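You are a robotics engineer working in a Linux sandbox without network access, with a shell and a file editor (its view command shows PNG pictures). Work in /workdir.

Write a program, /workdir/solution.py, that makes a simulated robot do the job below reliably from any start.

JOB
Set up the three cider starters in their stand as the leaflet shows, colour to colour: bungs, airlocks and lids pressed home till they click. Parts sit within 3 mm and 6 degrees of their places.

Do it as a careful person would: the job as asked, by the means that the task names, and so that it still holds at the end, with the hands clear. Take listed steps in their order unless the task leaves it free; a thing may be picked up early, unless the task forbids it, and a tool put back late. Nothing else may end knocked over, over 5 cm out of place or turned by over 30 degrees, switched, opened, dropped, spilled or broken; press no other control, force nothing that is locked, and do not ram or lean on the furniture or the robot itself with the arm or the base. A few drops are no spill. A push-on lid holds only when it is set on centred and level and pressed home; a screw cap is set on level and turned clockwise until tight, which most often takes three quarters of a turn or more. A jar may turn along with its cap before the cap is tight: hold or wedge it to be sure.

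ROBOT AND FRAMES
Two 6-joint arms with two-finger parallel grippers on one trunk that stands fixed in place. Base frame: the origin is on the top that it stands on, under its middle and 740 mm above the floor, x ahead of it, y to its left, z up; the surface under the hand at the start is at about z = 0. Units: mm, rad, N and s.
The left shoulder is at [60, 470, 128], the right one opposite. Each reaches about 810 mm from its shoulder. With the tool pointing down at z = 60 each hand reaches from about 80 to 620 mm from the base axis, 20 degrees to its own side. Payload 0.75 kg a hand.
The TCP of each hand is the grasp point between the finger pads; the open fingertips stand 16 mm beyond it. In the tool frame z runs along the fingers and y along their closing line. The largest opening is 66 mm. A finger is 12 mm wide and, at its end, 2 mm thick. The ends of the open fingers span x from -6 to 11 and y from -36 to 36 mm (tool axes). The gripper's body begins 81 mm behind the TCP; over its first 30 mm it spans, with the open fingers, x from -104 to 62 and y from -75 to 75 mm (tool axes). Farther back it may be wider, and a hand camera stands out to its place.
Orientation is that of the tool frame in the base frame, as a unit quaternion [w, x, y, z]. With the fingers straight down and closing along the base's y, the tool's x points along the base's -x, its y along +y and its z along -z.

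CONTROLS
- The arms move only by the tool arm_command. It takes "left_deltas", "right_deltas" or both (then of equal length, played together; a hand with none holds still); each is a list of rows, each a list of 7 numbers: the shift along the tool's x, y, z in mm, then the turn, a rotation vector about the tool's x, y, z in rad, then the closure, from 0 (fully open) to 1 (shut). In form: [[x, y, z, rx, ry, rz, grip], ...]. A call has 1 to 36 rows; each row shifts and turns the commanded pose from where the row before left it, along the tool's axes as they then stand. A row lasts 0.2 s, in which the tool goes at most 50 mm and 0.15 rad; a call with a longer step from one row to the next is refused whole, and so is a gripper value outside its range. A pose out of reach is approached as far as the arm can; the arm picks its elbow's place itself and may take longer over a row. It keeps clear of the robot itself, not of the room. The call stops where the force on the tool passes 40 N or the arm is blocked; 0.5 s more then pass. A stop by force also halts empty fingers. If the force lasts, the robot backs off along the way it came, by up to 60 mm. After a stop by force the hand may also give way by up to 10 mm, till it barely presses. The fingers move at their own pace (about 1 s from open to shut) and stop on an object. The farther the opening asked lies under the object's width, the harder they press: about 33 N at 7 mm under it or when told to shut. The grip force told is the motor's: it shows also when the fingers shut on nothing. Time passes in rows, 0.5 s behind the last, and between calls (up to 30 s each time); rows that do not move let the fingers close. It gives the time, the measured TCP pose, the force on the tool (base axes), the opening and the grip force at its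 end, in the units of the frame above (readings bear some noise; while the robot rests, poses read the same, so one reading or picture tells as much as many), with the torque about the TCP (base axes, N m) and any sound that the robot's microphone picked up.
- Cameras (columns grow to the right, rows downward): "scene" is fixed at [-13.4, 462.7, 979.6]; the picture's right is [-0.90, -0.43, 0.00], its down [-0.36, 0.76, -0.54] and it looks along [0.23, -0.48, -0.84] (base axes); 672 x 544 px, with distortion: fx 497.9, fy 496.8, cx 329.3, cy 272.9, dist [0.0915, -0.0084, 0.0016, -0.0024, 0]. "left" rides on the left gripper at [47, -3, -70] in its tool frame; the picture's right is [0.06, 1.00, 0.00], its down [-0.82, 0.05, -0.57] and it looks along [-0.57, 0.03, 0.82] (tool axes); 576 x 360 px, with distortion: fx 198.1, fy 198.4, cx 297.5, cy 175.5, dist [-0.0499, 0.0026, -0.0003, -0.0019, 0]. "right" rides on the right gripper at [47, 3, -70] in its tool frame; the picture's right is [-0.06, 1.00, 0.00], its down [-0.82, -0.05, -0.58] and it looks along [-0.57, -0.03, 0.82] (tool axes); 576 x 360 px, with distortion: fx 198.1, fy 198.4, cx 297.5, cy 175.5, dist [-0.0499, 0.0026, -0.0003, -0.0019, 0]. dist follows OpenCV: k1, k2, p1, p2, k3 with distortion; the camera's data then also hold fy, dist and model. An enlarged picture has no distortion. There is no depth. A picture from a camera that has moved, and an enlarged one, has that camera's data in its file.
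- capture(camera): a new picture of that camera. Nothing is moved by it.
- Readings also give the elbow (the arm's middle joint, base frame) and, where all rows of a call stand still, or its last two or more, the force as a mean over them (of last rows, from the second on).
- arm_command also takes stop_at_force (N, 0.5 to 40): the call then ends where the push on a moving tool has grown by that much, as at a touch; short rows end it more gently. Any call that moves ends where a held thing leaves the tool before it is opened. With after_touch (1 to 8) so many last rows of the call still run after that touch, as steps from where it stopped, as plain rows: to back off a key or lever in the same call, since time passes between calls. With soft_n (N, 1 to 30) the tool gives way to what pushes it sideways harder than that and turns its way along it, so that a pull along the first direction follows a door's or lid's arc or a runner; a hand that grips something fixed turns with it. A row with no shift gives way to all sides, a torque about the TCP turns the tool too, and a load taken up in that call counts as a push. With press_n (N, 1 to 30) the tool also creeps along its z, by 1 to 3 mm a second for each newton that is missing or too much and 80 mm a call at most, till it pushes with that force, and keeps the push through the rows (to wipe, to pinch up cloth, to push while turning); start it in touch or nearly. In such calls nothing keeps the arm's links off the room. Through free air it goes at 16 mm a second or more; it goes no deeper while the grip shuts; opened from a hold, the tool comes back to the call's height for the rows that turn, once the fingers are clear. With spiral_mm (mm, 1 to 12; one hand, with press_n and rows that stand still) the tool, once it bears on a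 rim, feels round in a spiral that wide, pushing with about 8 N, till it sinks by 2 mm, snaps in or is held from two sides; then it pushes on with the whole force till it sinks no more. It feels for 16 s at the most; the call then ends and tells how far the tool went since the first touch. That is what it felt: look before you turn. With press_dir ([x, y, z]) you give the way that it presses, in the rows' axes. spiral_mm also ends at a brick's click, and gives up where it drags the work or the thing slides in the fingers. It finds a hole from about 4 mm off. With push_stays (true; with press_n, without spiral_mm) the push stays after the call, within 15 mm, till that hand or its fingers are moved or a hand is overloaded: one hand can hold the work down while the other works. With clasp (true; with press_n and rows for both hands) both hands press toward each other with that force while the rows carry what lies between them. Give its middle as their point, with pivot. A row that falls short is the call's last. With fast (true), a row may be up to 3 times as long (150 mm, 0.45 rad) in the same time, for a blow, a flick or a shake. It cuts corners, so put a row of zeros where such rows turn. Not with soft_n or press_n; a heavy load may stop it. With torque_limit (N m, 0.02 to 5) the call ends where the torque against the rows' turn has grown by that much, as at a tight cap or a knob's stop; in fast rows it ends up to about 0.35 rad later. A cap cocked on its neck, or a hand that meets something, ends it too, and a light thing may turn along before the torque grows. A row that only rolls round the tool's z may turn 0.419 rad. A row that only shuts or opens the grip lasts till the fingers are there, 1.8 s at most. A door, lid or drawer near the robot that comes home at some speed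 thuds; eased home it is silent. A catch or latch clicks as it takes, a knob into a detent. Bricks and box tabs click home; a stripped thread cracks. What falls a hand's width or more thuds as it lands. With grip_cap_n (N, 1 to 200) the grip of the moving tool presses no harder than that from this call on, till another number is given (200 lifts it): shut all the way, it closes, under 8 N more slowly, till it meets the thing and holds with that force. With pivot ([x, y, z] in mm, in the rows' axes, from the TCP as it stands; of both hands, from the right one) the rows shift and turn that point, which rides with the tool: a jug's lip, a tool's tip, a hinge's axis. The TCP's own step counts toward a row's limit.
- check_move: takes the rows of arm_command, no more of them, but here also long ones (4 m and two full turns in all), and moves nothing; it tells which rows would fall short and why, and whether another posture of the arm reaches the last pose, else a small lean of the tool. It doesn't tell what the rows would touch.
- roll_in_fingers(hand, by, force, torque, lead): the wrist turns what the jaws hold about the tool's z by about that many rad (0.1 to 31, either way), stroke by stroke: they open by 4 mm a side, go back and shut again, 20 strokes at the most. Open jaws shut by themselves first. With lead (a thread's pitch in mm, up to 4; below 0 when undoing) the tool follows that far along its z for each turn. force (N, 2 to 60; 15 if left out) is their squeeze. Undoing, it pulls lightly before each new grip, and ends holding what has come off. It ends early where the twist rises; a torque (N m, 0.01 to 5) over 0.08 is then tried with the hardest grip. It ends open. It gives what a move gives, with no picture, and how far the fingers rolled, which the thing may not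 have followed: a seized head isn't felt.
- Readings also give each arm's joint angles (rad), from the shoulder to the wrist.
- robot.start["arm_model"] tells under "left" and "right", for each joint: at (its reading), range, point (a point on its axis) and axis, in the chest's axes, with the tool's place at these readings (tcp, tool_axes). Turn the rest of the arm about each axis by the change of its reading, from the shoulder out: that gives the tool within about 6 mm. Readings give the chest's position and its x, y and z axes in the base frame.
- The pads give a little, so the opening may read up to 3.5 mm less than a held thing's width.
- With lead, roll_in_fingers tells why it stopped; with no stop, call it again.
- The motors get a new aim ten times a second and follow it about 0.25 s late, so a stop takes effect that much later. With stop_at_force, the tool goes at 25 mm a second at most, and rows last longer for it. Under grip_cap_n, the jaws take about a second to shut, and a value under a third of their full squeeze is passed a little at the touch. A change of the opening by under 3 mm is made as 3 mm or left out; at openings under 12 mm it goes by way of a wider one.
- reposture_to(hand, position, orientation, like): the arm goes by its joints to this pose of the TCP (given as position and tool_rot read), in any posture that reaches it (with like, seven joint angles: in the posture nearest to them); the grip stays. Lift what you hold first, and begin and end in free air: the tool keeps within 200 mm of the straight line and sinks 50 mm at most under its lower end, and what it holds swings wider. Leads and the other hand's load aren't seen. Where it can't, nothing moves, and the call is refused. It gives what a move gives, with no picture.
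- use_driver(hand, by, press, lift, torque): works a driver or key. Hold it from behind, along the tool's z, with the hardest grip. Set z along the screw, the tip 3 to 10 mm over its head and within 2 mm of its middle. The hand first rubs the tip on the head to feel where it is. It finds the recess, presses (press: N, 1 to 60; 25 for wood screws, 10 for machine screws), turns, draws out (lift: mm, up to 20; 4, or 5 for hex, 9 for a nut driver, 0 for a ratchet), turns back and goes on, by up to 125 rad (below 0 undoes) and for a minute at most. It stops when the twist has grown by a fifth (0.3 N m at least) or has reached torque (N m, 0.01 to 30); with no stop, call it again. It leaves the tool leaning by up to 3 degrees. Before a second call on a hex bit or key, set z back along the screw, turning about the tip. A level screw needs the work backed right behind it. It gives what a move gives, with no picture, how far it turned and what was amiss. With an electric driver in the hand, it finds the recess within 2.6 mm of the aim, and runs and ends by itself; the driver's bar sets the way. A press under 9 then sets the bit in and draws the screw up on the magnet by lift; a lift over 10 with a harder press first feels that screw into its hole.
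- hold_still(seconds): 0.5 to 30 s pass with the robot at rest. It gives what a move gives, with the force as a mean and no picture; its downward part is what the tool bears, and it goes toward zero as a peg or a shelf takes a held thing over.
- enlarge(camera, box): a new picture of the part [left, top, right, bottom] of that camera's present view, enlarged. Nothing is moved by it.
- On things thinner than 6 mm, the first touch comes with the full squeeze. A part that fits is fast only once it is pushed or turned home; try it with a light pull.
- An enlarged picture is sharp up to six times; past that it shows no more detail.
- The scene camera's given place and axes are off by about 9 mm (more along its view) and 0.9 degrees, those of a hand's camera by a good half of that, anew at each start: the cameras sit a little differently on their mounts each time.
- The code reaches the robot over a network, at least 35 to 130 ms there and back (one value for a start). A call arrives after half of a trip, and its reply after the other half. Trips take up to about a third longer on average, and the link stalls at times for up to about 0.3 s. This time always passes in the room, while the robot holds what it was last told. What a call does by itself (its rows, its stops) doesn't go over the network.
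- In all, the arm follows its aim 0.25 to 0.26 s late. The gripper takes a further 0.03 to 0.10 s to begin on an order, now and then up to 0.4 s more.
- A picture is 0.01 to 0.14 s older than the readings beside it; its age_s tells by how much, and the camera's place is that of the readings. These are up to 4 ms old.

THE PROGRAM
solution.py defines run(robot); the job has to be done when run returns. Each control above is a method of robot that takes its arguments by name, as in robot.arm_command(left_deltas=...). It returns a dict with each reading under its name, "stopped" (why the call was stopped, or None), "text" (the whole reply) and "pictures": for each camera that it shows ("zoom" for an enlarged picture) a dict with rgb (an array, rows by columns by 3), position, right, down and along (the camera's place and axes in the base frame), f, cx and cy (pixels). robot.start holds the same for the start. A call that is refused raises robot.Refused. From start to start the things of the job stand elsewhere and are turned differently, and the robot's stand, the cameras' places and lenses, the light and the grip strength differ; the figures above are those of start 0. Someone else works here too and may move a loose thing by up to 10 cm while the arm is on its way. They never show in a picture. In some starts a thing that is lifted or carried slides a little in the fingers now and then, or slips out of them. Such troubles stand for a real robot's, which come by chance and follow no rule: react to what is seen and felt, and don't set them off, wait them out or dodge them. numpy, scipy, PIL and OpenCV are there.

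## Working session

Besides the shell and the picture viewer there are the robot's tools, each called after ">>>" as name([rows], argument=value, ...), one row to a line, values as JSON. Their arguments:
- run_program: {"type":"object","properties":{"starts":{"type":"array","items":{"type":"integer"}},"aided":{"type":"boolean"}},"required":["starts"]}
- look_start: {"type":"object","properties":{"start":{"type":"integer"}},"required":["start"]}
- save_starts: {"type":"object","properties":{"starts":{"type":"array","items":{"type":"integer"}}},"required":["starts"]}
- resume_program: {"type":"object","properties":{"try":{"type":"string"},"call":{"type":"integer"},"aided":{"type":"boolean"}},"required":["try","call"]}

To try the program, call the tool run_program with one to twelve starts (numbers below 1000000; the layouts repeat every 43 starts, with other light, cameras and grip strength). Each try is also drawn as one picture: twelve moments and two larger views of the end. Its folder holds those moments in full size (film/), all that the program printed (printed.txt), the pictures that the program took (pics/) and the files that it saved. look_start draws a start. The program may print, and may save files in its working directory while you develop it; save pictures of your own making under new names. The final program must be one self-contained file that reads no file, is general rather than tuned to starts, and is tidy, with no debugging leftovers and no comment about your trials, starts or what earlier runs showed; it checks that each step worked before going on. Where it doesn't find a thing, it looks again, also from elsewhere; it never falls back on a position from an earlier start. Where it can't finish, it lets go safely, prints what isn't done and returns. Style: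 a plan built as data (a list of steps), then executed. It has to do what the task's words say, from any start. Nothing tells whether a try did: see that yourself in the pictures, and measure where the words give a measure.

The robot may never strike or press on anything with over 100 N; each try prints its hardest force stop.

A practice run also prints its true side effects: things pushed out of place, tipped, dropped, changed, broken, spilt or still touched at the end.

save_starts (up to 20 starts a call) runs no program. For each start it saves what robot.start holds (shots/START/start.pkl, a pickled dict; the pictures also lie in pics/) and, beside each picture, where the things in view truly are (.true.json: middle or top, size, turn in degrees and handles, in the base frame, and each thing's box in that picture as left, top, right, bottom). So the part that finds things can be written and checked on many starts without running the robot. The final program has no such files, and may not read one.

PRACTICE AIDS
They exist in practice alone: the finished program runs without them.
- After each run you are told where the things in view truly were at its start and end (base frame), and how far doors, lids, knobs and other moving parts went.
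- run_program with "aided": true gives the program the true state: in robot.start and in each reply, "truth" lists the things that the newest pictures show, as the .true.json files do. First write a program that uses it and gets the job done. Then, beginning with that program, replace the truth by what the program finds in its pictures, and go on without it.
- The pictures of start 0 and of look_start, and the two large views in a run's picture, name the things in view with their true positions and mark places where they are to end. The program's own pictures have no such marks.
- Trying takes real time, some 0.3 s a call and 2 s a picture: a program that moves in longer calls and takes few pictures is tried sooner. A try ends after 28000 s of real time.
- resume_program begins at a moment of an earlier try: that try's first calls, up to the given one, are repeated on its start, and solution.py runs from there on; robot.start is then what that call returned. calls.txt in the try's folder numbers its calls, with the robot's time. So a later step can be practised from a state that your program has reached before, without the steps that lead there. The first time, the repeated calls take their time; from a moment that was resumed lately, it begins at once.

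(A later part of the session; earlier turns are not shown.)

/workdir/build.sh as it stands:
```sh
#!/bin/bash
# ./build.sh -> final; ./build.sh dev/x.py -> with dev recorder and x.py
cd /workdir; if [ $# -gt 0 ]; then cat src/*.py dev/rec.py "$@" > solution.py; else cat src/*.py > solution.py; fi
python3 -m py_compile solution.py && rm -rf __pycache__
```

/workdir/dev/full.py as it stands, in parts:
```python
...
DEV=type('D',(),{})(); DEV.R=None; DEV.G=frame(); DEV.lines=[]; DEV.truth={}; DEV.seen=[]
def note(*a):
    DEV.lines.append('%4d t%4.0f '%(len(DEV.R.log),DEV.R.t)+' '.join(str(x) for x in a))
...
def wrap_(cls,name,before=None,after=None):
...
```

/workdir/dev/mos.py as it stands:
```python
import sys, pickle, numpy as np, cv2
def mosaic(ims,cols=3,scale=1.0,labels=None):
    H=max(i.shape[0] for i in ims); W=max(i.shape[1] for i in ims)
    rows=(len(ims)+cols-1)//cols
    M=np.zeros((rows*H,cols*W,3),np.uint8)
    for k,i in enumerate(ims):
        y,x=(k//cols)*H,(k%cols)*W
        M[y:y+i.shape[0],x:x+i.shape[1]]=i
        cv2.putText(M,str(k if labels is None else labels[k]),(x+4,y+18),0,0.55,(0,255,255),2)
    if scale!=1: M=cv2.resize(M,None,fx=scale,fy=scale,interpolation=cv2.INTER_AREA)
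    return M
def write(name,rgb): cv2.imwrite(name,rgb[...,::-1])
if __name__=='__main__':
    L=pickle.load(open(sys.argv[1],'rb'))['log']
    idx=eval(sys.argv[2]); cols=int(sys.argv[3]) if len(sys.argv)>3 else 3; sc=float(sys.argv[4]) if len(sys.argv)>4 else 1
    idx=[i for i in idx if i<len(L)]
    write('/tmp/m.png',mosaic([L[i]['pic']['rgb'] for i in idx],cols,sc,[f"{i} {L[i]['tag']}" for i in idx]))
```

>>> run_program(starts=[32,33,34,35,36,37,38,39,40,41,42,143], aided=false)

```text
start 32: the program ran to its end; ended at 980 s after 843 calls; force stops 0; side effects: none; picture: runs/035_start32/film.png
truly, at the start (base frame, mm): bottle stand middle [444.0, 197.0, 16.0], turned -96.0 degrees; yellow starter bottle middle [430.0, 438.0, 61.0], turned -81.0 degrees; float bell middle [226.0, 100.0, 17.0], turned -126.0 degrees; green starter bottle middle [253.0, 232.0, 61.0], turned -78.0 degrees; float bell middle [322.0, 134.0, 17.0], turned -45.0 degrees; red starter bottle middle [257.0, 551.0, 61.0], turned 81.0 degrees; float bell middle [161.0, -41.0, 17.0], turned 109.0 degrees; yellow bung middle [331.0, 71.0, 13.0], turned 101.0 degrees; yellow airlock middle [605.0, -201.0, 17.0], turned 49.0 degrees; yellow airlock lid middle [344.0, -183.0, 6.0], turned -102.0 degrees; green bung middle [273.0, 464.0, 13.0], turned 34.0 degrees; green airlock middle [508.0, -182.0, 17.0], turned 49.0 degrees; green airlock lid middle [290.0, -28.0, 6.0], turned -29.0 degrees; red bung middle [114.0, 255.0, 13.0], turned -13.0 degrees; red airlock middle [504.0, -12.0, 17.0], turned -111.0 degrees; red airlock lid middle [142.0, -146.0, 6.0], turned 33.0 degrees
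truly, at the end (base frame, mm): bottle stand middle [443.0, 197.0, 16.0], turned -96.0 degrees; yellow starter bottle middle [457.0, 290.0, 69.0], turned -113.0 degrees; green starter bottle middle [446.0, 197.0, 69.0], turned -89.0 degrees; red starter bottle middle [436.0, 102.0, 69.0], turned 155.0 degrees; float bell middle [436.0, 103.0, 165.0], turned 166.0 degrees; yellow bung middle [457.0, 290.0, 131.0], turned 94.0 degrees; yellow airlock middle [457.0, 290.0, 157.0], turned -170.0 degrees; yellow airlock lid middle [457.0, 290.0, 189.0], turned -63.0 degrees; green bung middle [446.0, 197.0, 131.0], turned 9.0 degrees; green airlock middle [446.0, 197.0, 157.0], turned -169.0 degrees; green airlock lid middle [446.0, 197.0, 189.0], turned -4.0 degrees; red bung middle [436.0, 102.0, 131.0], turned 158.0 degrees; red airlock middle [436.0, 102.0, 157.0], turned -150.0 degrees; red airlock lid middle [436.0, 102.0, 189.0], turned 81.0 degrees; airlock holder middle [440.0, -150.0, 13.0], turned -90.0 degrees
All three starters are set up.

start 33: the program ran to its end; ended at 956 s after 829 calls; force stops 0; side effects: none; picture: runs/035_start33/film.png
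truly, at the start (base frame, mm): bottle stand middle [230.0, -11.0, 16.0], turned -171.0 degrees; yellow starter bottle middle [481.0, 252.0, 61.0], turned 119.0 degrees; float bell middle [434.0, -431.0, 17.0], turned 172.0 degrees; green starter bottle middle [377.0, 483.0, 61.0], turned 121.0 degrees; float bell middle [453.0, 10.0, 17.0], turned 168.0 degrees; red starter bottle middle [235.0, 194.0, 61.0], turned -66.0 degrees; float bell middle [206.0, -269.0, 17.0], turned -45.0 degrees; yellow bung middle [336.0, 178.0, 13.0], turned -49.0 degrees; yellow airlock middle [535.0, -284.0, 17.0], turned -97.0 degrees; yellow airlock lid middle [245.0, -386.0, 6.0], turned 57.0 degrees; green bung middle [321.0, 100.0, 13.0], turned 159.0 degrees; green airlock middle [355.0, -203.0, 17.0], turned -66.0 degrees; green airlock lid middle [533.0, -26.0, 6.0], turned -136.0 degrees; red bung middle [457.0, 134.0, 13.0], turned -121.0 degrees; red airlock middle [473.0, -100.0, 17.0], turned 162.0 degrees; red airlock lid middle [372.0, -420.0, 6.0], turned 81.0 degrees
truly, at the end (base frame, mm): bottle stand middle [230.0, -11.0, 16.0], turned -171.0 degrees; yellow starter bottle middle [325.0, 0.0, 69.0], turned 44.0 degrees; float bell middle [136.0, -26.0, 165.0], turned -116.0 degrees; green starter bottle middle [230.0, -13.0, 69.0], turned 121.0 degrees; red starter bottle middle [138.0, -29.0, 69.0], turned -57.0 degrees; float bell middle [231.0, -14.0, 165.0], turned -24.0 degrees; yellow bung middle [325.0, 0.0, 131.0], turned -67.0 degrees; yellow airlock middle [325.0, 0.0, 157.0], turned -85.0 degrees; yellow airlock lid middle [325.0, 0.0, 189.0], turned -44.0 degrees; green bung middle [230.0, -13.0, 131.0], turned 141.0 degrees; green airlock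 middle [230.0, -13.0, 157.0], turned -137.0 degrees; green airlock lid middle [230.0, -13.0, 189.0], turned -173.0 degrees; red bung middle [138.0, -29.0, 131.0], turned -131.0 degrees; red airlock middle [138.0, -29.0, 157.0], turned -121.0 degrees; red airlock lid middle [138.0, -29.0, 189.0], turned 146.0 degrees; airlock holder middle [440.0, -300.0, 13.0], turned -90.0 degrees
Trouble: the yellow bottle slid in the fingers
All three starters are set up.

start 34: the program ran to its end; ended at 1128 s after 973 calls; force stops 0; side effects: none; picture: runs/035_start34/film.png
truly, at the start (base frame, mm): bottle stand middle [377.0, 176.0, 16.0], turned -93.0 degrees; yellow starter bottle middle [573.0, 454.0, 61.0], turned 144.0 degrees; float bell middle [172.0, 20.0, 17.0], turned 34.0 degrees; green starter bottle middle [475.0, 424.0, 61.0], turned 174.0 degrees; float bell middle [466.0, -40.0, 17.0], turned -15.0 degrees; red starter bottle middle [308.0, 462.0, 61.0], turned -172.0 degrees; float bell middle [480.0, -169.0, 17.0], turned 78.0 degrees; yellow bung middle [240.0, 67.0, 13.0], turned -109.0 degrees; yellow airlock middle [256.0, -144.0, 17.0], turned -130.0 degrees; yellow airlock lid middle [293.0, -233.0, 6.0], turned 10.0 degrees; green bung middle [260.0, 536.0, 13.0], turned -152.0 degrees; green airlock middle [473.0, -103.0, 17.0], turned 161.0 degrees; green airlock lid middle [288.0, -330.0, 6.0], turned 34.0 degrees; red bung middle [155.0, 119.0, 13.0], turned 102.0 degrees; red airlock middle [329.0, -64.0, 17.0], turned 177.0 degrees; red airlock lid middle [110.0, -200.0, 6.0], turned 45.0 degrees
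truly, at the end (base frame, mm): bottle stand middle [377.0, 176.0, 16.0], turned -93.0 degrees; yellow starter bottle middle [385.0, 272.0, 69.0], turned 112.0 degrees; green starter bottle middle [380.0, 177.0, 69.0], turned 100.0 degrees; red starter bottle middle [375.0, 82.0, 69.0], turned 148.0 degrees; float bell middle [382.0, 177.0, 165.0], turned 113.0 degrees; yellow bung middle [385.0, 272.0, 131.0], turned -75.0 degrees; yellow airlock middle [385.0, 272.0, 157.0], turned 105.0 degrees; yellow airlock lid middle [385.0, 272.0, 189.0], turned 87.0 degrees; green bung middle [380.0, 177.0, 131.0], turned 138.0 degrees; green airlock middle [380.0, 177.0, 157.0], turned -135.0 degrees; green airlock lid middle [380.0, 177.0, 189.0], turned 114.0 degrees; red bung middle [375.0, 82.0, 131.0], turned 129.0 degrees; red airlock middle [375.0, 82.0, 157.0], turned -141.0 degrees; red airlock lid middle [375.0, 82.0, 189.0], turned 161.0 degrees; airlock holder middle [390.0, -200.0, 13.0], turned -90.0 degrees
All three starters are set up.

start 35: the program ran to its end; ended at 955 s after 831 calls; force stops 0; side effects: none; picture: runs/035_start35/film.png
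truly, at the start (base frame, mm): bottle stand middle [181.0, 137.0, 16.0], turned 172.0 degrees; yellow starter bottle middle [401.0, 287.0, 61.0], turned -32.0 degrees; float bell middle [141.0, -96.0, 17.0], turned -100.0 degrees; green starter bottle middle [461.0, 463.0, 61.0], turned -69.0 degrees; float bell middle [131.0, -35.0, 17.0], turned 44.0 degrees; red starter bottle middle [269.0, 307.0, 61.0], turned -156.0 degrees; float bell middle [232.0, -275.0, 17.0], turned -175.0 degrees; yellow bung middle [150.0, 291.0, 13.0], turned 11.0 degrees; yellow airlock middle [550.0, -335.0, 17.0], turned 171.0 degrees; yellow airlock lid middle [313.0, -431.0, 6.0], turned -145.0 degrees; green bung middle [509.0, 351.0, 13.0], turned 114.0 degrees; green airlock middle [448.0, -458.0, 17.0], turned 159.0 degrees; green airlock lid middle [450.0, -61.0, 6.0], turned 92.0 degrees; red bung middle [366.0, 400.0, 13.0], turned 159.0 degrees; red airlock middle [316.0, -28.0, 17.0], turned -15.0 degrees; red airlock lid middle [344.0, -123.0, 6.0], turned -163.0 degrees
truly, at the end (base frame, mm): bottle stand middle [180.0, 137.0, 16.0], turned 172.0 degrees; yellow starter bottle middle [274.0, 121.0, 69.0], turned -63.0 degrees; float bell middle [180.0, 132.0, 165.0], turned -81.0 degrees; green starter bottle middle [180.0, 132.0, 69.0], turned -104.0 degrees; red starter bottle middle [85.0, 146.0, 69.0], turned 156.0 degrees; yellow bung middle [274.0, 121.0, 131.0], turned 12.0 degrees; yellow airlock middle [274.0, 121.0, 157.0], turned -16.0 degrees; yellow airlock lid middle [274.0, 121.0, 189.0], turned 153.0 degrees; green bung middle [180.0, 132.0, 131.0], turned 68.0 degrees; green airlock middle [180.0, 132.0, 157.0], turned -74.0 degrees; green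 airlock lid middle [180.0, 132.0, 189.0], turned 92.0 degrees; red bung middle [85.0, 146.0, 131.0], turned 90.0 degrees; red airlock middle [85.0, 146.0, 157.0], turned 59.0 degrees; red airlock lid middle [85.0, 146.0, 189.0], turned 106.0 degrees; airlock holder middle [390.0, -300.0, 13.0], turned -90.0 degrees
Trouble: the yellow airlock is not where it was
All three starters are set up.

start 36: the program ran to its end; ended at 1041 s after 816 calls; force stops 0; side effects: none; picture: runs/035_start36/film.png
truly, at the start (base frame, mm): bottle stand middle [294.0, 96.0, 16.0], turned 88.0 degrees; yellow starter bottle middle [437.0, 228.0, 61.0], turned -52.0 degrees; float bell middle [252.0, -306.0, 17.0], turned -114.0 degrees; green starter bottle middle [227.0, 510.0, 61.0], turned 146.0 degrees; float bell middle [198.0, 28.0, 17.0], turned -161.0 degrees; red starter bottle middle [320.0, 315.0, 61.0], turned 106.0 degrees; float bell middle [479.0, -4.0, 17.0], turned 171.0 degrees; yellow bung middle [47.0, 284.0, 13.0], turned -26.0 degrees; yellow airlock middle [206.0, -410.0, 17.0], turned -168.0 degrees; yellow airlock lid middle [179.0, -287.0, 6.0], turned 110.0 degrees; green bung middle [82.0, 163.0, 13.0], turned 104.0 degrees; green airlock middle [568.0, -275.0, 17.0], turned 20.0 degrees; green airlock lid middle [280.0, -142.0, 6.0], turned 147.0 degrees; red bung middle [397.0, 328.0, 13.0], turned 170.0 degrees; red airlock middle [458.0, 99.0, 17.0], turned 70.0 degrees; red airlock lid middle [147.0, -202.0, 6.0], turned 22.0 degrees
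truly, at the end (base frame, mm): bottle stand middle [293.0, 96.0, 16.0], turned 88.0 degrees; yellow starter bottle middle [285.0, 1.0, 69.0], turned -64.0 degrees; float bell middle [292.0, 191.0, 165.0], turned -84.0 degrees; green starter bottle middle [289.0, 97.0, 69.0], turned -168.0 degrees; red starter bottle middle [292.0, 192.0, 69.0], turned 60.0 degrees; yellow bung middle [285.0, 1.0, 131.0], turned 129.0 degrees; yellow airlock middle [285.0, 1.0, 157.0], turned -79.0 degrees; yellow airlock lid middle [285.0, 1.0, 189.0], turned -46.0 degrees; green bung middle [289.0, 97.0, 131.0], turned 132.0 degrees; green airlock middle [289.0, 97.0, 157.0], turned -153.0 degrees; green airlock lid middle [289.0, 97.0, 189.0], turned 151.0 degrees; red bung middle [292.0, 192.0, 131.0], turned 146.0 degrees; red airlock middle [292.0, 192.0, 157.0], turned 119.0 degrees; red airlock lid middle [292.0, 192.0, 189.0], turned 54.0 degrees; airlock holder middle [390.0, -250.0, 13.0], turned -90.0 degrees
All three starters are set up.

start 37: the program ran to its end; ended at 864 s after 505 calls; force stops 0; side effects: none; picture: runs/035_start37/film.png
truly, at the start (base frame, mm): bottle stand middle [345.0, 120.0, 16.0], turned 97.0 degrees; yellow starter bottle middle [355.0, 560.0, 61.0], turned 0.0 degrees; float bell middle [376.0, -187.0, 17.0], turned 153.0 degrees; green starter bottle middle [408.0, 425.0, 61.0], turned 71.0 degrees; float bell middle [254.0, -168.0, 17.0], turned -30.0 degrees; red starter bottle middle [210.0, 340.0, 61.0], turned -108.0 degrees; float bell middle [269.0, -101.0, 17.0], turned 79.0 degrees; yellow bung middle [377.0, 322.0, 13.0], turned 62.0 degrees; yellow airlock middle [467.0, 132.0, 17.0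], turned 56.0 degrees; yellow airlock lid middle [522.0, -82.0, 6.0], turned -13.0 degrees; green bung middle [173.0, 556.0, 13.0], turned -156.0 degrees; green airlock middle [599.0, -89.0, 17.0], turned -47.0 degrees; green airlock lid middle [471.0, -2.0, 6.0], turned 64.0 degrees; red bung middle [156.0, 173.0, 13.0], turned -82.0 degrees; red airlock middle [115.0, 37.0, 17.0], turned 88.0 degrees; red airlock lid middle [156.0, -45.0, 6.0], turned -116.0 degrees
truly, at the end (base frame, mm): bottle stand middle [345.0, 120.0, 16.0], turned 97.0 degrees; yellow starter bottle middle [353.0, 26.0, 69.0], turned -115.0 degrees; float bell middle [376.0, -187.0, 17.0], turned 153.0 degrees; green starter bottle middle [341.0, 120.0, 69.0], turned 26.0 degrees; float bell middle [254.0, -168.0, 17.0], turned -30.0 degrees; red starter bottle middle [329.0, 215.0, 69.0], turned -110.0 degrees; float bell middle [269.0, -101.0, 17.0], turned 79.0 degrees; yellow bung middle [353.0, 26.0, 131.0], turned 23.0 degrees; yellow airlock middle [467.0, 132.0, 17.0], turned 56.0 degrees; yellow airlock lid middle [522.0, -82.0, 6.0], turned -13.0 degrees; green bung middle [173.0, 556.0, 13.0], turned -156.0 degrees; green airlock middle [422.0, -383.0, 17.0], turned 90.0 degrees; green airlock lid middle [471.0, -2.0, 6.0], turned 64.0 degrees; red bung middle [329.0, 215.0, 131.0], turned -50.0 degrees; red airlock middle [115.0, 37.0, 17.0], turned 88.0 degrees; red airlock lid middle [156.0, -45.0, 6.0], turned -116.0 degrees
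Trouble: the left arm cannot get there
Trouble: the left arm cannot get there
Trouble: the left arm cannot get there
Trouble: the left arm cannot get there
Trouble: the left arm cannot get there
Trouble: the left arm cannot get there
Trouble: the left arm cannot get there
Trouble: the left arm cannot get there
Trouble: the left arm cannot get there
Trouble: the left arm cannot get there
Trouble: the left arm cannot get there
Trouble: the left arm cannot get there
Trouble: the left arm cannot get there
Trouble: the left arm cannot get there
Trouble: the left arm cannot get there
Trouble: the left arm cannot get there
Trouble: the left arm cannot get there
Trouble: no clear way for the left arm
Trouble: the left arm cannot get there
Trouble: the left arm cannot get there
Trouble: the left arm cannot get there
Trouble: the left arm cannot get there
Trouble: the left arm cannot get there
Trouble: the left arm cannot get there
Not done: green bung (not fitted), yellow airlock (not fitted), green airlock (not fitted), red airlock (not fitted), bell (not fitted), bell (not fitted), bell (not fitted), yellow lid (not fitted), green lid (not fitted), red lid (not fitted)

start 38: the program ran to its end; ended at 880 s after 792 calls; force stops 0; side effects: none; picture: runs/035_start38/film.png
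truly, at the start (base frame, mm): bottle stand middle [344.0, -61.0, 16.0], turned 89.0 degrees; yellow starter bottle middle [332.0, 214.0, 61.0], turned -69.0 degrees; float bell middle [121.0, -146.0, 17.0], turned -47.0 degrees; green starter bottle middle [457.0, 230.0, 61.0], turned -58.0 degrees; float bell middle [216.0, -347.0, 17.0], turned -69.0 degrees; red starter bottle middle [197.0, 139.0, 61.0], turned 164.0 degrees; float bell middle [147.0, -83.0, 17.0], turned 69.0 degrees; yellow bung middle [214.0, 14.0, 13.0], turned 30.0 degrees; yellow airlock middle [511.0, -379.0, 17.0], turned -29.0 degrees; yellow airlock lid middle [219.0, -225.0, 6.0], turned 76.0 degrees; green bung middle [81.0, 56.0, 13.0], turned 54.0 degrees; green airlock middle [220.0, -414.0, 17.0], turned 2.0 degrees; green airlock lid middle [228.0, -59.0, 6.0], turned -150.0 degrees; red bung middle [200.0, 445.0, 13.0], turned -158.0 degrees; red airlock middle [9.0, -129.0, 17.0], turned -27.0 degrees; red airlock lid middle [422.0, -329.0, 6.0], turned -81.0 degrees
truly, at the end (base frame, mm): bottle stand middle [344.0, -62.0, 16.0], turned 89.0 degrees; yellow starter bottle middle [338.0, -157.0, 69.0], turned -14.0 degrees; float bell middle [338.0, -61.0, 165.0], turned -67.0 degrees; green starter bottle middle [340.0, -62.0, 69.0], turned -78.0 degrees; red starter bottle middle [340.0, 34.0, 69.0], turned 160.0 degrees; float bell middle [337.0, -156.0, 165.0], turned 35.0 degrees; yellow bung middle [338.0, -157.0, 131.0], turned -7.0 degrees; yellow airlock middle [338.0, -157.0, 157.0], turned -105.0 degrees; yellow airlock lid middle [338.0, -157.0, 189.0], turned 63.0 degrees; green bung middle [340.0, -62.0, 131.0], turned -157.0 degrees; green airlock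 middle [340.0, -62.0, 157.0], turned -150.0 degrees; green airlock lid middle [340.0, -62.0, 189.0], turned -168.0 degrees; red bung middle [340.0, 34.0, 131.0], turned -69.0 degrees; red airlock middle [340.0, 34.0, 157.0], turned -152.0 degrees; red airlock lid middle [340.0, 34.0, 189.0], turned -145.0 degrees; airlock holder middle [340.0, -350.0, 13.0], turned -90.0 degrees
Trouble: the red lid slid in the fingers
All three starters are set up.

start 39: the program ran to its end; ended at 1011 s after 875 calls; force stops 0; side effects: none; picture: runs/035_start39/film.png
truly, at the start (base frame, mm): bottle stand middle [209.0, 252.0, 16.0], turned 90.0 degrees; yellow starter bottle middle [370.0, 269.0, 61.0], turned 99.0 degrees; float bell middle [107.0, 47.0, 17.0], turned -155.0 degrees; green starter bottle middle [82.0, 336.0, 61.0], turned -76.0 degrees; float bell middle [384.0, -28.0, 17.0], turned -42.0 degrees; red starter bottle middle [184.0, 571.0, 61.0], turned -143.0 degrees; float bell middle [426.0, -158.0, 17.0], turned 32.0 degrees; yellow bung middle [202.0, 492.0, 13.0], turned 112.0 degrees; yellow airlock middle [368.0, 72.0, 17.0], turned -69.0 degrees; yellow airlock lid middle [154.0, -189.0, 6.0], turned 87.0 degrees; green bung middle [28.0, 172.0, 13.0], turned -63.0 degrees; green airlock middle [283.0, 48.0, 17.0], turned 28.0 degrees; green airlock lid middle [214.0, -207.0, 6.0], turned -180.0 degrees; red bung middle [190.0, 58.0, 13.0], turned -144.0 degrees; red airlock middle [37.0, -163.0, 17.0], turned 9.0 degrees; red airlock lid middle [348.0, -315.0, 6.0], turned 176.0 degrees
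truly, at the end (base frame, mm): bottle stand middle [208.0, 253.0, 16.0], turned 91.0 degrees; yellow starter bottle middle [205.0, 159.0, 69.0], turned -169.0 degrees; green starter bottle middle [204.0, 254.0, 69.0], turned -47.0 degrees; red starter bottle middle [203.0, 349.0, 69.0], turned 130.0 degrees; float bell middle [204.0, 347.0, 165.0], turned 130.0 degrees; yellow bung middle [205.0, 159.0, 131.0], turned 28.0 degrees; yellow airlock middle [205.0, 159.0, 157.0], turned 127.0 degrees; yellow airlock lid middle [205.0, 159.0, 189.0], turned 99.0 degrees; green bung middle [204.0, 254.0, 131.0], turned -27.0 degrees; green airlock middle [204.0, 254.0, 157.0], turned 132.0 degrees; green airlock lid middle [204.0, 254.0, 189.0], turned -149.0 degrees; red bung middle [203.0, 349.0, 131.0], turned -125.0 degrees; red airlock middle [203.0, 349.0, 157.0], turned 72.0 degrees; red airlock lid middle [203.0, 349.0, 189.0], turned -92.0 degrees; airlock holder middle [340.0, -150.0, 13.0], turned -90.0 degrees; leaflet middle [549.0, 151.0, 133.0], turned -93.0 degrees
Trouble: the yellow airlock is not where it was
All three starters are set up.

start 40: the program ran to its end; ended at 898 s after 767 calls; force stops 0; side effects: none; picture: runs/035_start40/film.png
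truly, at the start (base frame, mm): bottle stand middle [429.0, 124.0, 16.0], turned -93.0 degrees; yellow starter bottle middle [501.0, 371.0, 61.0], turned 10.0 degrees; float bell middle [444.0, -353.0, 17.0], turned -80.0 degrees; green starter bottle middle [330.0, 391.0, 61.0], turned 61.0 degrees; float bell middle [217.0, 123.0, 17.0], turned -41.0 degrees; red starter bottle middle [214.0, 333.0, 61.0], turned 43.0 degrees; float bell middle [242.0, 18.0, 17.0], turned 86.0 degrees; yellow bung middle [247.0, 567.0, 13.0], turned 125.0 degrees; yellow airlock middle [511.0, -137.0, 17.0], turned 115.0 degrees; yellow airlock lid middle [283.0, -63.0, 6.0], turned -122.0 degrees; green bung middle [119.0, 343.0, 13.0], turned 22.0 degrees; green airlock middle [134.0, -26.0, 17.0], turned -5.0 degrees; green airlock lid middle [169.0, 198.0, 6.0], turned -47.0 degrees; red bung middle [333.0, 117.0, 13.0], turned 88.0 degrees; red airlock middle [374.0, -112.0, 17.0], turned -151.0 degrees; red airlock lid middle [275.0, 113.0, 6.0], turned -106.0 degrees
truly, at the end (base frame, mm): bottle stand middle [429.0, 124.0, 16.0], turned -93.0 degrees; yellow starter bottle middle [436.0, 220.0, 69.0], turned -21.0 degrees; green starter bottle middle [432.0, 123.0, 69.0], turned 2.0 degrees; float bell middle [436.0, 221.0, 165.0], turned -39.0 degrees; red starter bottle middle [428.0, 29.0, 69.0], turned 158.0 degrees; yellow bung middle [436.0, 220.0, 131.0], turned 66.0 degrees; yellow airlock middle [436.0, 220.0, 157.0], turned 105.0 degrees; yellow airlock lid middle [436.0, 220.0, 189.0], turned -96.0 degrees; green bung middle [432.0, 123.0, 131.0], turned -174.0 degrees; green airlock middle [432.0, 123.0, 157.0], turned 168.0 degrees; green airlock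 lid middle [432.0, 123.0, 189.0], turned 126.0 degrees; red bung middle [428.0, 29.0, 131.0], turned 48.0 degrees; red airlock middle [428.0, 29.0, 157.0], turned -85.0 degrees; red airlock lid middle [428.0, 29.0, 189.0], turned 36.0 degrees; airlock holder middle [440.0, -200.0, 13.0], turned -90.0 degrees
All three starters are set up.

start 41: the program ran to its end; ended at 1005 s after 880 calls; force stops 0; side effects: none; picture: runs/035_start41/film.png
truly, at the start (base frame, mm): bottle stand middle [231.0, 128.0, 16.0], turned -2.0 degrees; yellow starter bottle middle [453.0, 448.0, 61.0], turned -88.0 degrees; float bell middle [427.0, 56.0, 17.0], turned -83.0 degrees; green starter bottle middle [445.0, 232.0, 61.0], turned -121.0 degrees; float bell middle [465.0, -106.0, 17.0], turned 33.0 degrees; red starter bottle middle [226.0, 387.0, 61.0], turned 68.0 degrees; float bell middle [209.0, 35.0, 17.0], turned -148.0 degrees; yellow bung middle [351.0, 267.0, 13.0], turned -2.0 degrees; yellow airlock middle [431.0, -338.0, 17.0], turned -14.0 degrees; yellow airlock lid middle [404.0, -7.0, 6.0], turned -36.0 degrees; green bung middle [460.0, 370.0, 13.0], turned 173.0 degrees; green airlock middle [133.0, -313.0, 17.0], turned -90.0 degrees; green airlock lid middle [301.0, -49.0, 6.0], turned -178.0 degrees; red bung middle [256.0, 538.0, 13.0], turned -35.0 degrees; red airlock middle [265.0, -166.0, 17.0], turned -17.0 degrees; red airlock lid middle [169.0, -96.0, 6.0], turned 2.0 degrees
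truly, at the end (base frame, mm): bottle stand middle [231.0, 128.0, 16.0], turned -2.0 degrees; yellow starter bottle middle [136.0, 135.0, 69.0], turned -167.0 degrees; float bell middle [327.0, 131.0, 165.0], turned -89.0 degrees; green starter bottle middle [231.0, 132.0, 69.0], turned 162.0 degrees; red starter bottle middle [326.0, 131.0, 69.0], turned 36.0 degrees; yellow bung middle [136.0, 135.0, 131.0], turned -39.0 degrees; yellow airlock middle [136.0, 135.0, 157.0], turned -93.0 degrees; yellow airlock lid middle [136.0, 135.0, 189.0], turned 20.0 degrees; green bung middle [231.0, 132.0, 131.0], turned 129.0 degrees; green airlock middle [231.0, 132.0, 157.0], turned -86.0 degrees; green airlock lid middle [231.0, 132.0, 189.0], turned -168.0 degrees; red bung middle [326.0, 131.0, 131.0], turned -95.0 degrees; red airlock middle [326.0, 131.0, 157.0], turned -90.0 degrees; red airlock lid middle [326.0, 131.0, 189.0], turned 23.0 degrees; airlock holder middle [390.0, -200.0, 13.0], turned -90.0 degrees
Trouble: stopped in row 4 (left hand): the held thing left the tool
Trouble: the bell is not where it was
All three starters are set up.

start 42: the program ran to its end; ended at 1042 s after 855 calls; force stops 0; side effects: none; picture: runs/035_start42/film.png
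truly, at the start (base frame, mm): bottle stand middle [333.0, -3.0, 16.0], turned -91.0 degrees; yellow starter bottle middle [291.0, 227.0, 61.0], turned 134.0 degrees; float bell middle [479.0, -184.0, 17.0], turned -69.0 degrees; green starter bottle middle [226.0, 364.0, 61.0], turned 56.0 degrees; float bell middle [198.0, -360.0, 17.0], turned -174.0 degrees; red starter bottle middle [205.0, -92.0, 61.0], turned 120.0 degrees; float bell middle [428.0, -205.0, 17.0], turned 69.0 degrees; yellow bung middle [202.0, 203.0, 13.0], turned -109.0 degrees; yellow airlock middle [450.0, -498.0, 17.0], turned -155.0 degrees; yellow airlock lid middle [178.0, -198.0, 6.0], turned 130.0 degrees; green bung middle [172.0, 261.0, 13.0], turned 13.0 degrees; green airlock middle [259.0, -248.0, 17.0], turned -68.0 degrees; green airlock lid middle [217.0, -4.0, 6.0], turned -4.0 degrees; red bung middle [377.0, 355.0, 13.0], turned 51.0 degrees; red airlock middle [468.0, -4.0, 17.0], turned 113.0 degrees; red airlock lid middle [85.0, -335.0, 6.0], turned -122.0 degrees
truly, at the end (base frame, mm): bottle stand middle [332.0, -3.0, 16.0], turned -91.0 degrees; yellow starter bottle middle [336.0, 92.0, 69.0], turned 118.0 degrees; green starter bottle middle [336.0, -2.0, 69.0], turned 45.0 degrees; red starter bottle middle [334.0, -99.0, 69.0], turned 122.0 degrees; float bell middle [335.0, -3.0, 165.0], turned -57.0 degrees; yellow bung middle [336.0, 92.0, 131.0], turned -107.0 degrees; yellow airlock middle [336.0, 92.0, 157.0], turned -51.0 degrees; yellow airlock lid middle [336.0, 92.0, 189.0], turned 8.0 degrees; green bung middle [336.0, -2.0, 131.0], turned 16.0 degrees; green airlock middle [336.0, -2.0, 157.0], turned -144.0 degrees; green airlock lid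 middle [336.0, -2.0, 189.0], turned 27.0 degrees; red bung middle [334.0, -99.0, 131.0], turned 158.0 degrees; red airlock middle [334.0, -99.0, 157.0], turned 136.0 degrees; red airlock lid middle [334.0, -99.0, 189.0], turned 62.0 degrees; airlock holder middle [411.0, -336.0, 13.0], turned -84.0 degrees
Trouble: stopped in row 1 (left hand): the held thing left the tool
All three starters are set up.

start 143: the program ran to its end; ended at 943 s after 785 calls; force stops 0; side effects: none; picture: runs/035_start143/film.png
truly, at the start (base frame, mm): bottle stand middle [380.0, -50.0, 16.0], turned -90.0 degrees; yellow starter bottle middle [408.0, 328.0, 61.0], turned -150.0 degrees; float bell middle [517.0, -169.0, 17.0], turned 60.0 degrees; green starter bottle middle [399.0, 220.0, 61.0], turned 60.0 degrees; float bell middle [516.0, -412.0, 17.0], turned 86.0 degrees; red starter bottle middle [279.0, -79.0, 61.0], turned 4.0 degrees; float bell middle [289.0, -358.0, 17.0], turned 134.0 degrees; yellow bung middle [478.0, -74.0, 13.0], turned -39.0 degrees; yellow airlock middle [512.0, -248.0, 17.0], turned -162.0 degrees; yellow airlock lid middle [278.0, -164.0, 6.0], turned 144.0 degrees; green airlock middle [200.0, -237.0, 17.0], turned 130.0 degrees; green airlock lid middle [197.0, -7.0, 6.0], turned -12.0 degrees; red bung middle [481.0, 77.0, 13.0], turned -61.0 degrees; red airlock middle [199.0, -128.0, 17.0], turned 84.0 degrees; red airlock lid middle [507.0, -318.0, 6.0], turned 102.0 degrees; airlock holder middle [440.0, -350.0, 13.0], turned -90.0 degrees
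truly, at the end (base frame, mm): bottle stand middle [380.0, -50.0, 16.0], turned -90.0 degrees; yellow starter bottle middle [384.0, 46.0, 69.0], turned -162.0 degrees; green starter bottle middle [383.0, -50.0, 69.0], turned 32.0 degrees; red starter bottle middle [384.0, -146.0, 69.0], turned -11.0 degrees; yellow bung middle [384.0, 46.0, 131.0], turned -94.0 degrees; yellow airlock middle [384.0, 46.0, 157.0], turned -151.0 degrees; yellow airlock lid middle [384.0, 46.0, 189.0], turned -72.0 degrees; green bung middle [383.0, -50.0, 131.0], turned -133.0 degrees; green airlock middle [383.0, -50.0, 157.0], turned -151.0 degrees; green airlock lid middle [383.0, -50.0, 189.0], turned 96.0 degrees; red bung middle [384.0, -146.0, 131.0], turned 96.0 degrees; red airlock middle [384.0, -146.0, 157.0], turned -165.0 degrees; red airlock lid middle [384.0, -146.0, 189.0], turned 135.0 degrees; airlock holder middle [440.0, -350.0, 13.0], turned -90.0 degrees
Trouble: the left arm cannot get there
All three starters are set up.
```

```bash
cd /workdir
ls runs/035_start37 runs/035_start37/pics | head -20; wc -l runs/035_start37/calls.txt; grep -n -i "reach\|short" runs/035_start37/calls.txt | head -20; sed -n 150,175p runs/035_start37/calls.txt | cut -c1-200
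```

```text
runs/035_start37:
calls.txt
film
film.png
pics
printed.txt
solution.py

runs/035_start37/pics:
000_left.json
000_left.png
000_right.json
000_right.png
000_scene.json
000_scene.png
008_left.json
008_left.png
009_zoom.json
009_zoom.png
013_left.json
505 runs/035_start37/calls.txt
150 311.8 s arm_command
151 312.6 s arm_command
152 312.7 s capture
153 313.2 s enlarge
154 314.3 s arm_command
155 315.2 s arm_command
156 315.3 s enlarge
157 316.4 s arm_command
158 317.4 s arm_command
159 318.6 s arm_command
160 319.5 s arm_command
161 320.9 s arm_command
162 321.7 s arm_command
163 321.8 s enlarge
164 327.7 s arm_command
165 332.5 s arm_command
166 333.3 s arm_command
167 333.4 s capture
168 333.5 s enlarge
169 333.7 s capture
170 333.9 s capture
171 334.9 s arm_command
172 335.9 s arm_command
173 336.7 s arm_command
174 337.5 s arm_command
175 338.4 s arm_command
```

View /workdir/runs/035_start37/film.png

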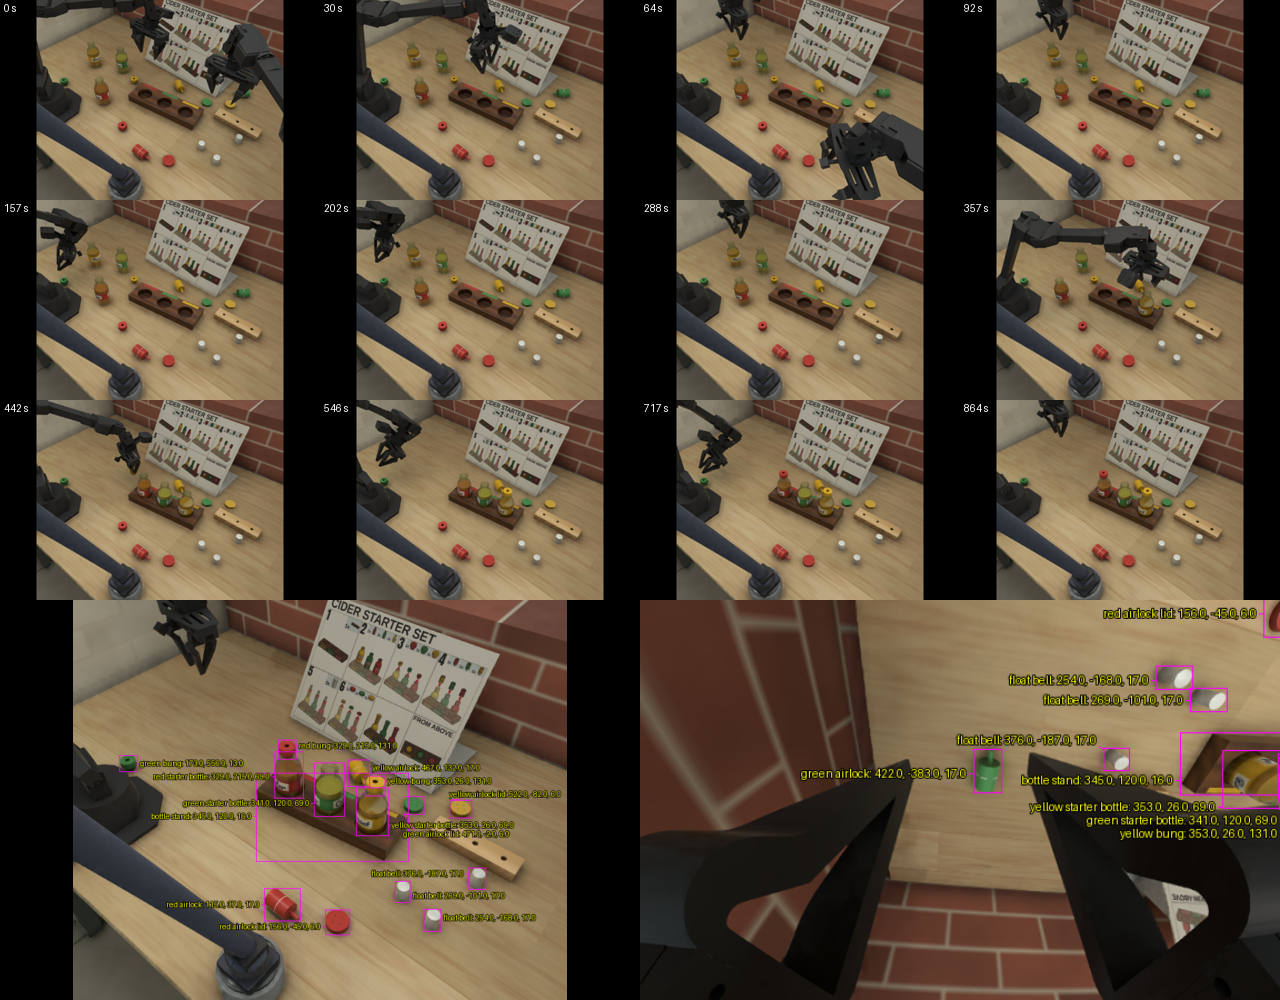

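```bash
cd /workdir && cat dev/lib.py | head -60; cat dev/belloff.py | head -50; ls runs/035_start33/pics | grep png | wc -l; ls runs/035_start33/pics | grep png | tail -75 | tr '\n' ' '; cat runs/035_start33/pics/$(ls runs/035_start33/pics | grep zoom.json | tail -1)
```

```text
import sys, pickle, glob, time, numpy as np, cv2
sys.path.insert(0,'/workdir/dev')
from mos import mosaic, write
for _f in sorted(glob.glob('/workdir/src/*.py')):
    exec(compile(open(_f).read(),_f,'exec'))
class FakeRobot:
    def __init__(s,start): s.start=start
def load(path):
    D=pickle.load(open(path,'rb')); robot=FakeRobot(D['start'])
    arms={h:Arm(robot,h) for h in HANDS}; views=[]
    for e in D['log']:
        v=View(e['pic']); a=arms[e['cam']]
        v.arm,v.q,v.tag,v.opening=a,e['q'],e['tag'],e['w']; v.pose=a.camera_pose(v.q); views.append(v)
    return robot,arms,views
def inkpic(v):
    im=np.zeros(v.rgb.shape,np.float32)
    for n,c in dict(table=(70,60,40),wood=(120,60,0),dark=(0,0,90),white=(255,255,255),red=(255,0,0),green=(0,255,0),yellow=(255,255,0)).items():
        w=v.ink[n][...,None]/255.; im=im*(1-w)+w*np.array(c)
    return im.astype(np.uint8)
def truth_list(start):
    out=[]
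    for t in start['truth']:
        n=t['name']; w=n.split()
        kind={'bottle stand':'stand','float bell':'bell','airlock holder':'holder','leaflet':'leaflet'}.get(n) or {'bottle':'bottle','bung':'bung','airlock':'airlock','lid':'lid'}[w[-1]]
        out.append((kind,w[0] if w[0] in COLOURS else ('white' if kind=='bell' else None),t))
    return out
def draw(im,v,edges,colour,pose,c=(255,0,255),S=1):
    for ink,pts,px,nr,keep in v.contour(edges,colour,pose):
        for p in px[keep]: cv2.circle(im,tuple(np.round((p+.5)*S-.5).astype(int)),0 if S==1 else 1,c,-1)
def load_cal(path):
    r,arms,V=load(path+'/log.pkl'); C=pickle.load(open(path+'/cal.pkl','rb'))
    for h,a in arms.items(): a.errors=C['errors'][h]
    for v in V: v.pose=v.arm.camera_pose(v.q)
    return r,arms,V,C['G']
exec(open('/workdir/dev/rec.py').read())
class Replay:
    """plays back a recorded log"""
    class Refused(Exception): pass
        D=loadlog(path); s.start=D['start']; s.log=D['log']; s.i=0; s.D=D
    def __getattr__(s,name):
        def f(**k):
            if name=='arm_command':
                j=s.i
                while j<len(s.log)-1 and s.log[j]['name']==name: j+=1
                while s.log[j]['name']!=name: j-=1
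                return s.log[j]['reply']
            while s.log[s.i]['name']!=name: s.i+=1
            s.i+=1; return s.log[s.i-1]['reply']
        return f
def logview(L,i,light=None):
    e=L[i]
    if e['name']=='enlarge' and light is None:
        k=max(k for k in range(i) if L[k]['name']=='capture'); light=View(list(L[k]['reply']['pictures'].values())[0]).light
    v=View(list(e['reply']['pictures'].values())[0],light); v.pose=e['pose']; return v
def loadlog(path):
    D=pickle.load(open(path+'/log.pkl','rb'))
    for e in D['log']:
        for p in e['reply'].get('pictures',{}).values():
            if 'jpg' in p: p['rgb']=cv2.imdecode(p.pop('jpg'),cv2.IMREAD_COLOR)
import sys; sys.path.insert(0,'/workdir/dev')
from lib import *
C=[c for p in sorted(glob.glob('/workdir/cache/bells_*.pkl')) for c in pickle.load(open(p,'rb'))]
for c in C:
    f=c['f']; v=c['v']=View(c['pic'],f['light']); v.pose=f['pose']
    v.ink['blocked']=255*np.unpackbits(f['blocked'])[:v.rgb.shape[0]*v.rgb.shape[1]].reshape(v.rgb.shape[:2])
    v.ink['blocked']|=255*np.uint8(~v.silhouette([Edge(rings((13.7,190)))],f['fit']))
def offset(v,foot,r,z):
    E=[Edge(rings((r,z)),'white')]
    st=best_shift([v],E,'white',foot,shifts_within(3.5,0.5),2)
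    return E,fit_shape([v],E,'white',foot,[3,3,0.01,1e-4,1e-4,1e-4],(5,3,2),st)
if __name__=='__main__':
  for r,z in [(10.3,182),(10.6,182),(10.9,182),(10.6,181.5),(10.9,181),(10.6,181),(10.6,182.5)]:
    R=[]
    for c in C:
        E,g=offset(c['v'],c['f']['fit'],r,z); d=(origin(g.pose)-origin(c['f']['fit']))[:2]
        to=unit((origin(c['v'].pose)-origin(c['f']['fit']))[:2])
        if g.in_sight>.45 and not np.isnan(c['true'][0]): R.append([g.support,(d-c['true'])@to,(d-c['true'])@[to[1],-to[0]],norm(d)])
    R=np.array(R); print(r,z,len(R),'sup',R[:,0].mean().round(3),'bias',R[:,1:3].mean(0).round(2),'sd',R[:,1:3].std(0).round(2),'top',np.sort(R[:,3])[::-1][:12].round(1))
180
502_right.png 503_zoom.png 507_zoom.png 514_zoom.png 518_right.png 519_zoom.png 528_right.png 529_zoom.png 546_zoom.png 551_right.png 552_zoom.png 559_zoom.png 570_zoom.png 573_right.png 574_zoom.png 575_right.png 576_zoom.png 591_zoom.png 596_zoom.png 612_zoom.png 618_right.png 619_zoom.png 623_zoom.png 630_zoom.png 633_right.png 634_zoom.png 635_right.png 636_zoom.png 648_zoom.png 653_right.png 654_zoom.png 658_zoom.png 666_zoom.png 669_right.png 670_zoom.png 671_right.png 672_zoom.png 685_zoom.png 690_right.png 691_zoom.png 695_zoom.png 702_zoom.png 705_right.png 706_zoom.png 707_right.png 708_zoom.png 717_zoom.png 727_zoom.png 739_zoom.png 743_left.png 744_zoom.png 751_zoom.png 759_zoom.png 762_left.png 763_zoom.png 768_left.png 771_zoom.png 778_zoom.png 782_zoom.png 787_left.png 790_zoom.png 795_zoom.png 803_zoom.png 817_zoom.png 823_right.png 824_zoom.png 828_zoom.png 839_zoom.png 842_right.png 843_zoom.png 844_right.png 847_zoom.png 855_zoom.png 865_zoom.png 879_zoom.png {"position": [97.0, 20.6, 331.2], "right": [0.8247, 0.5593, -0.0841], "down": [0.4384, -0.5381, 0.7198], "along": [0.3573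, -0.6306, -0.689], "f": 650.2, "cx": 279.5, "cy": 481.3, "age_s": 0.073}
```

```bash
cd /workdir && python3 - <<'E'
import cv2,numpy as np,glob
ims=[]
for n in (529,546,559,570,576,591,596,612,623,630,636,648,658,666,672,685,706,708,771,790,844,847,855,879):
    im=cv2.imread('runs/035_start33/pics/%03d_zoom.png'%n); im=cv2.resize(im,(384,240),interpolation=cv2.INTER_AREA)
    cv2.putText(im,str(n),(4,20),0,0.7,(255,255,255),2); ims.append(im)
cv2.imwrite('/tmp/m.png',np.vstack([np.hstack(ims[i:i+4]) for i in range(0,24,4)]))
E
./build.sh dev/full.py; cat > dev/lim.py <<'E'

DEV.limit=5
def _cmd2(s,r,rows,**k):
    for key in r:
        if 'reach' in key or 'short' in key: note('    ??',key,r[key],'| rows',len(rows),'q',s.q.round(2)); print(r['text'][:700])
wrap_(Arm,'command',None,_cmd2)
E
./build.sh dev/full.py dev/lim.py
```

```text
[ WARN:0@0.479] global loadsave.cpp:275 findDecoder imread_('runs/035_start33/pics/844_zoom.png'): can't open/read file: check file path/integrity
Traceback (most recent call last):
  File "<stdin>", line 4, in <module>
cv2.error: OpenCV(4.12.0) /io/opencv/modules/imgproc/src/resize.cpp:4208: error: (-215:Assertion failed) !ssize.empty() in function 'resize'
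```

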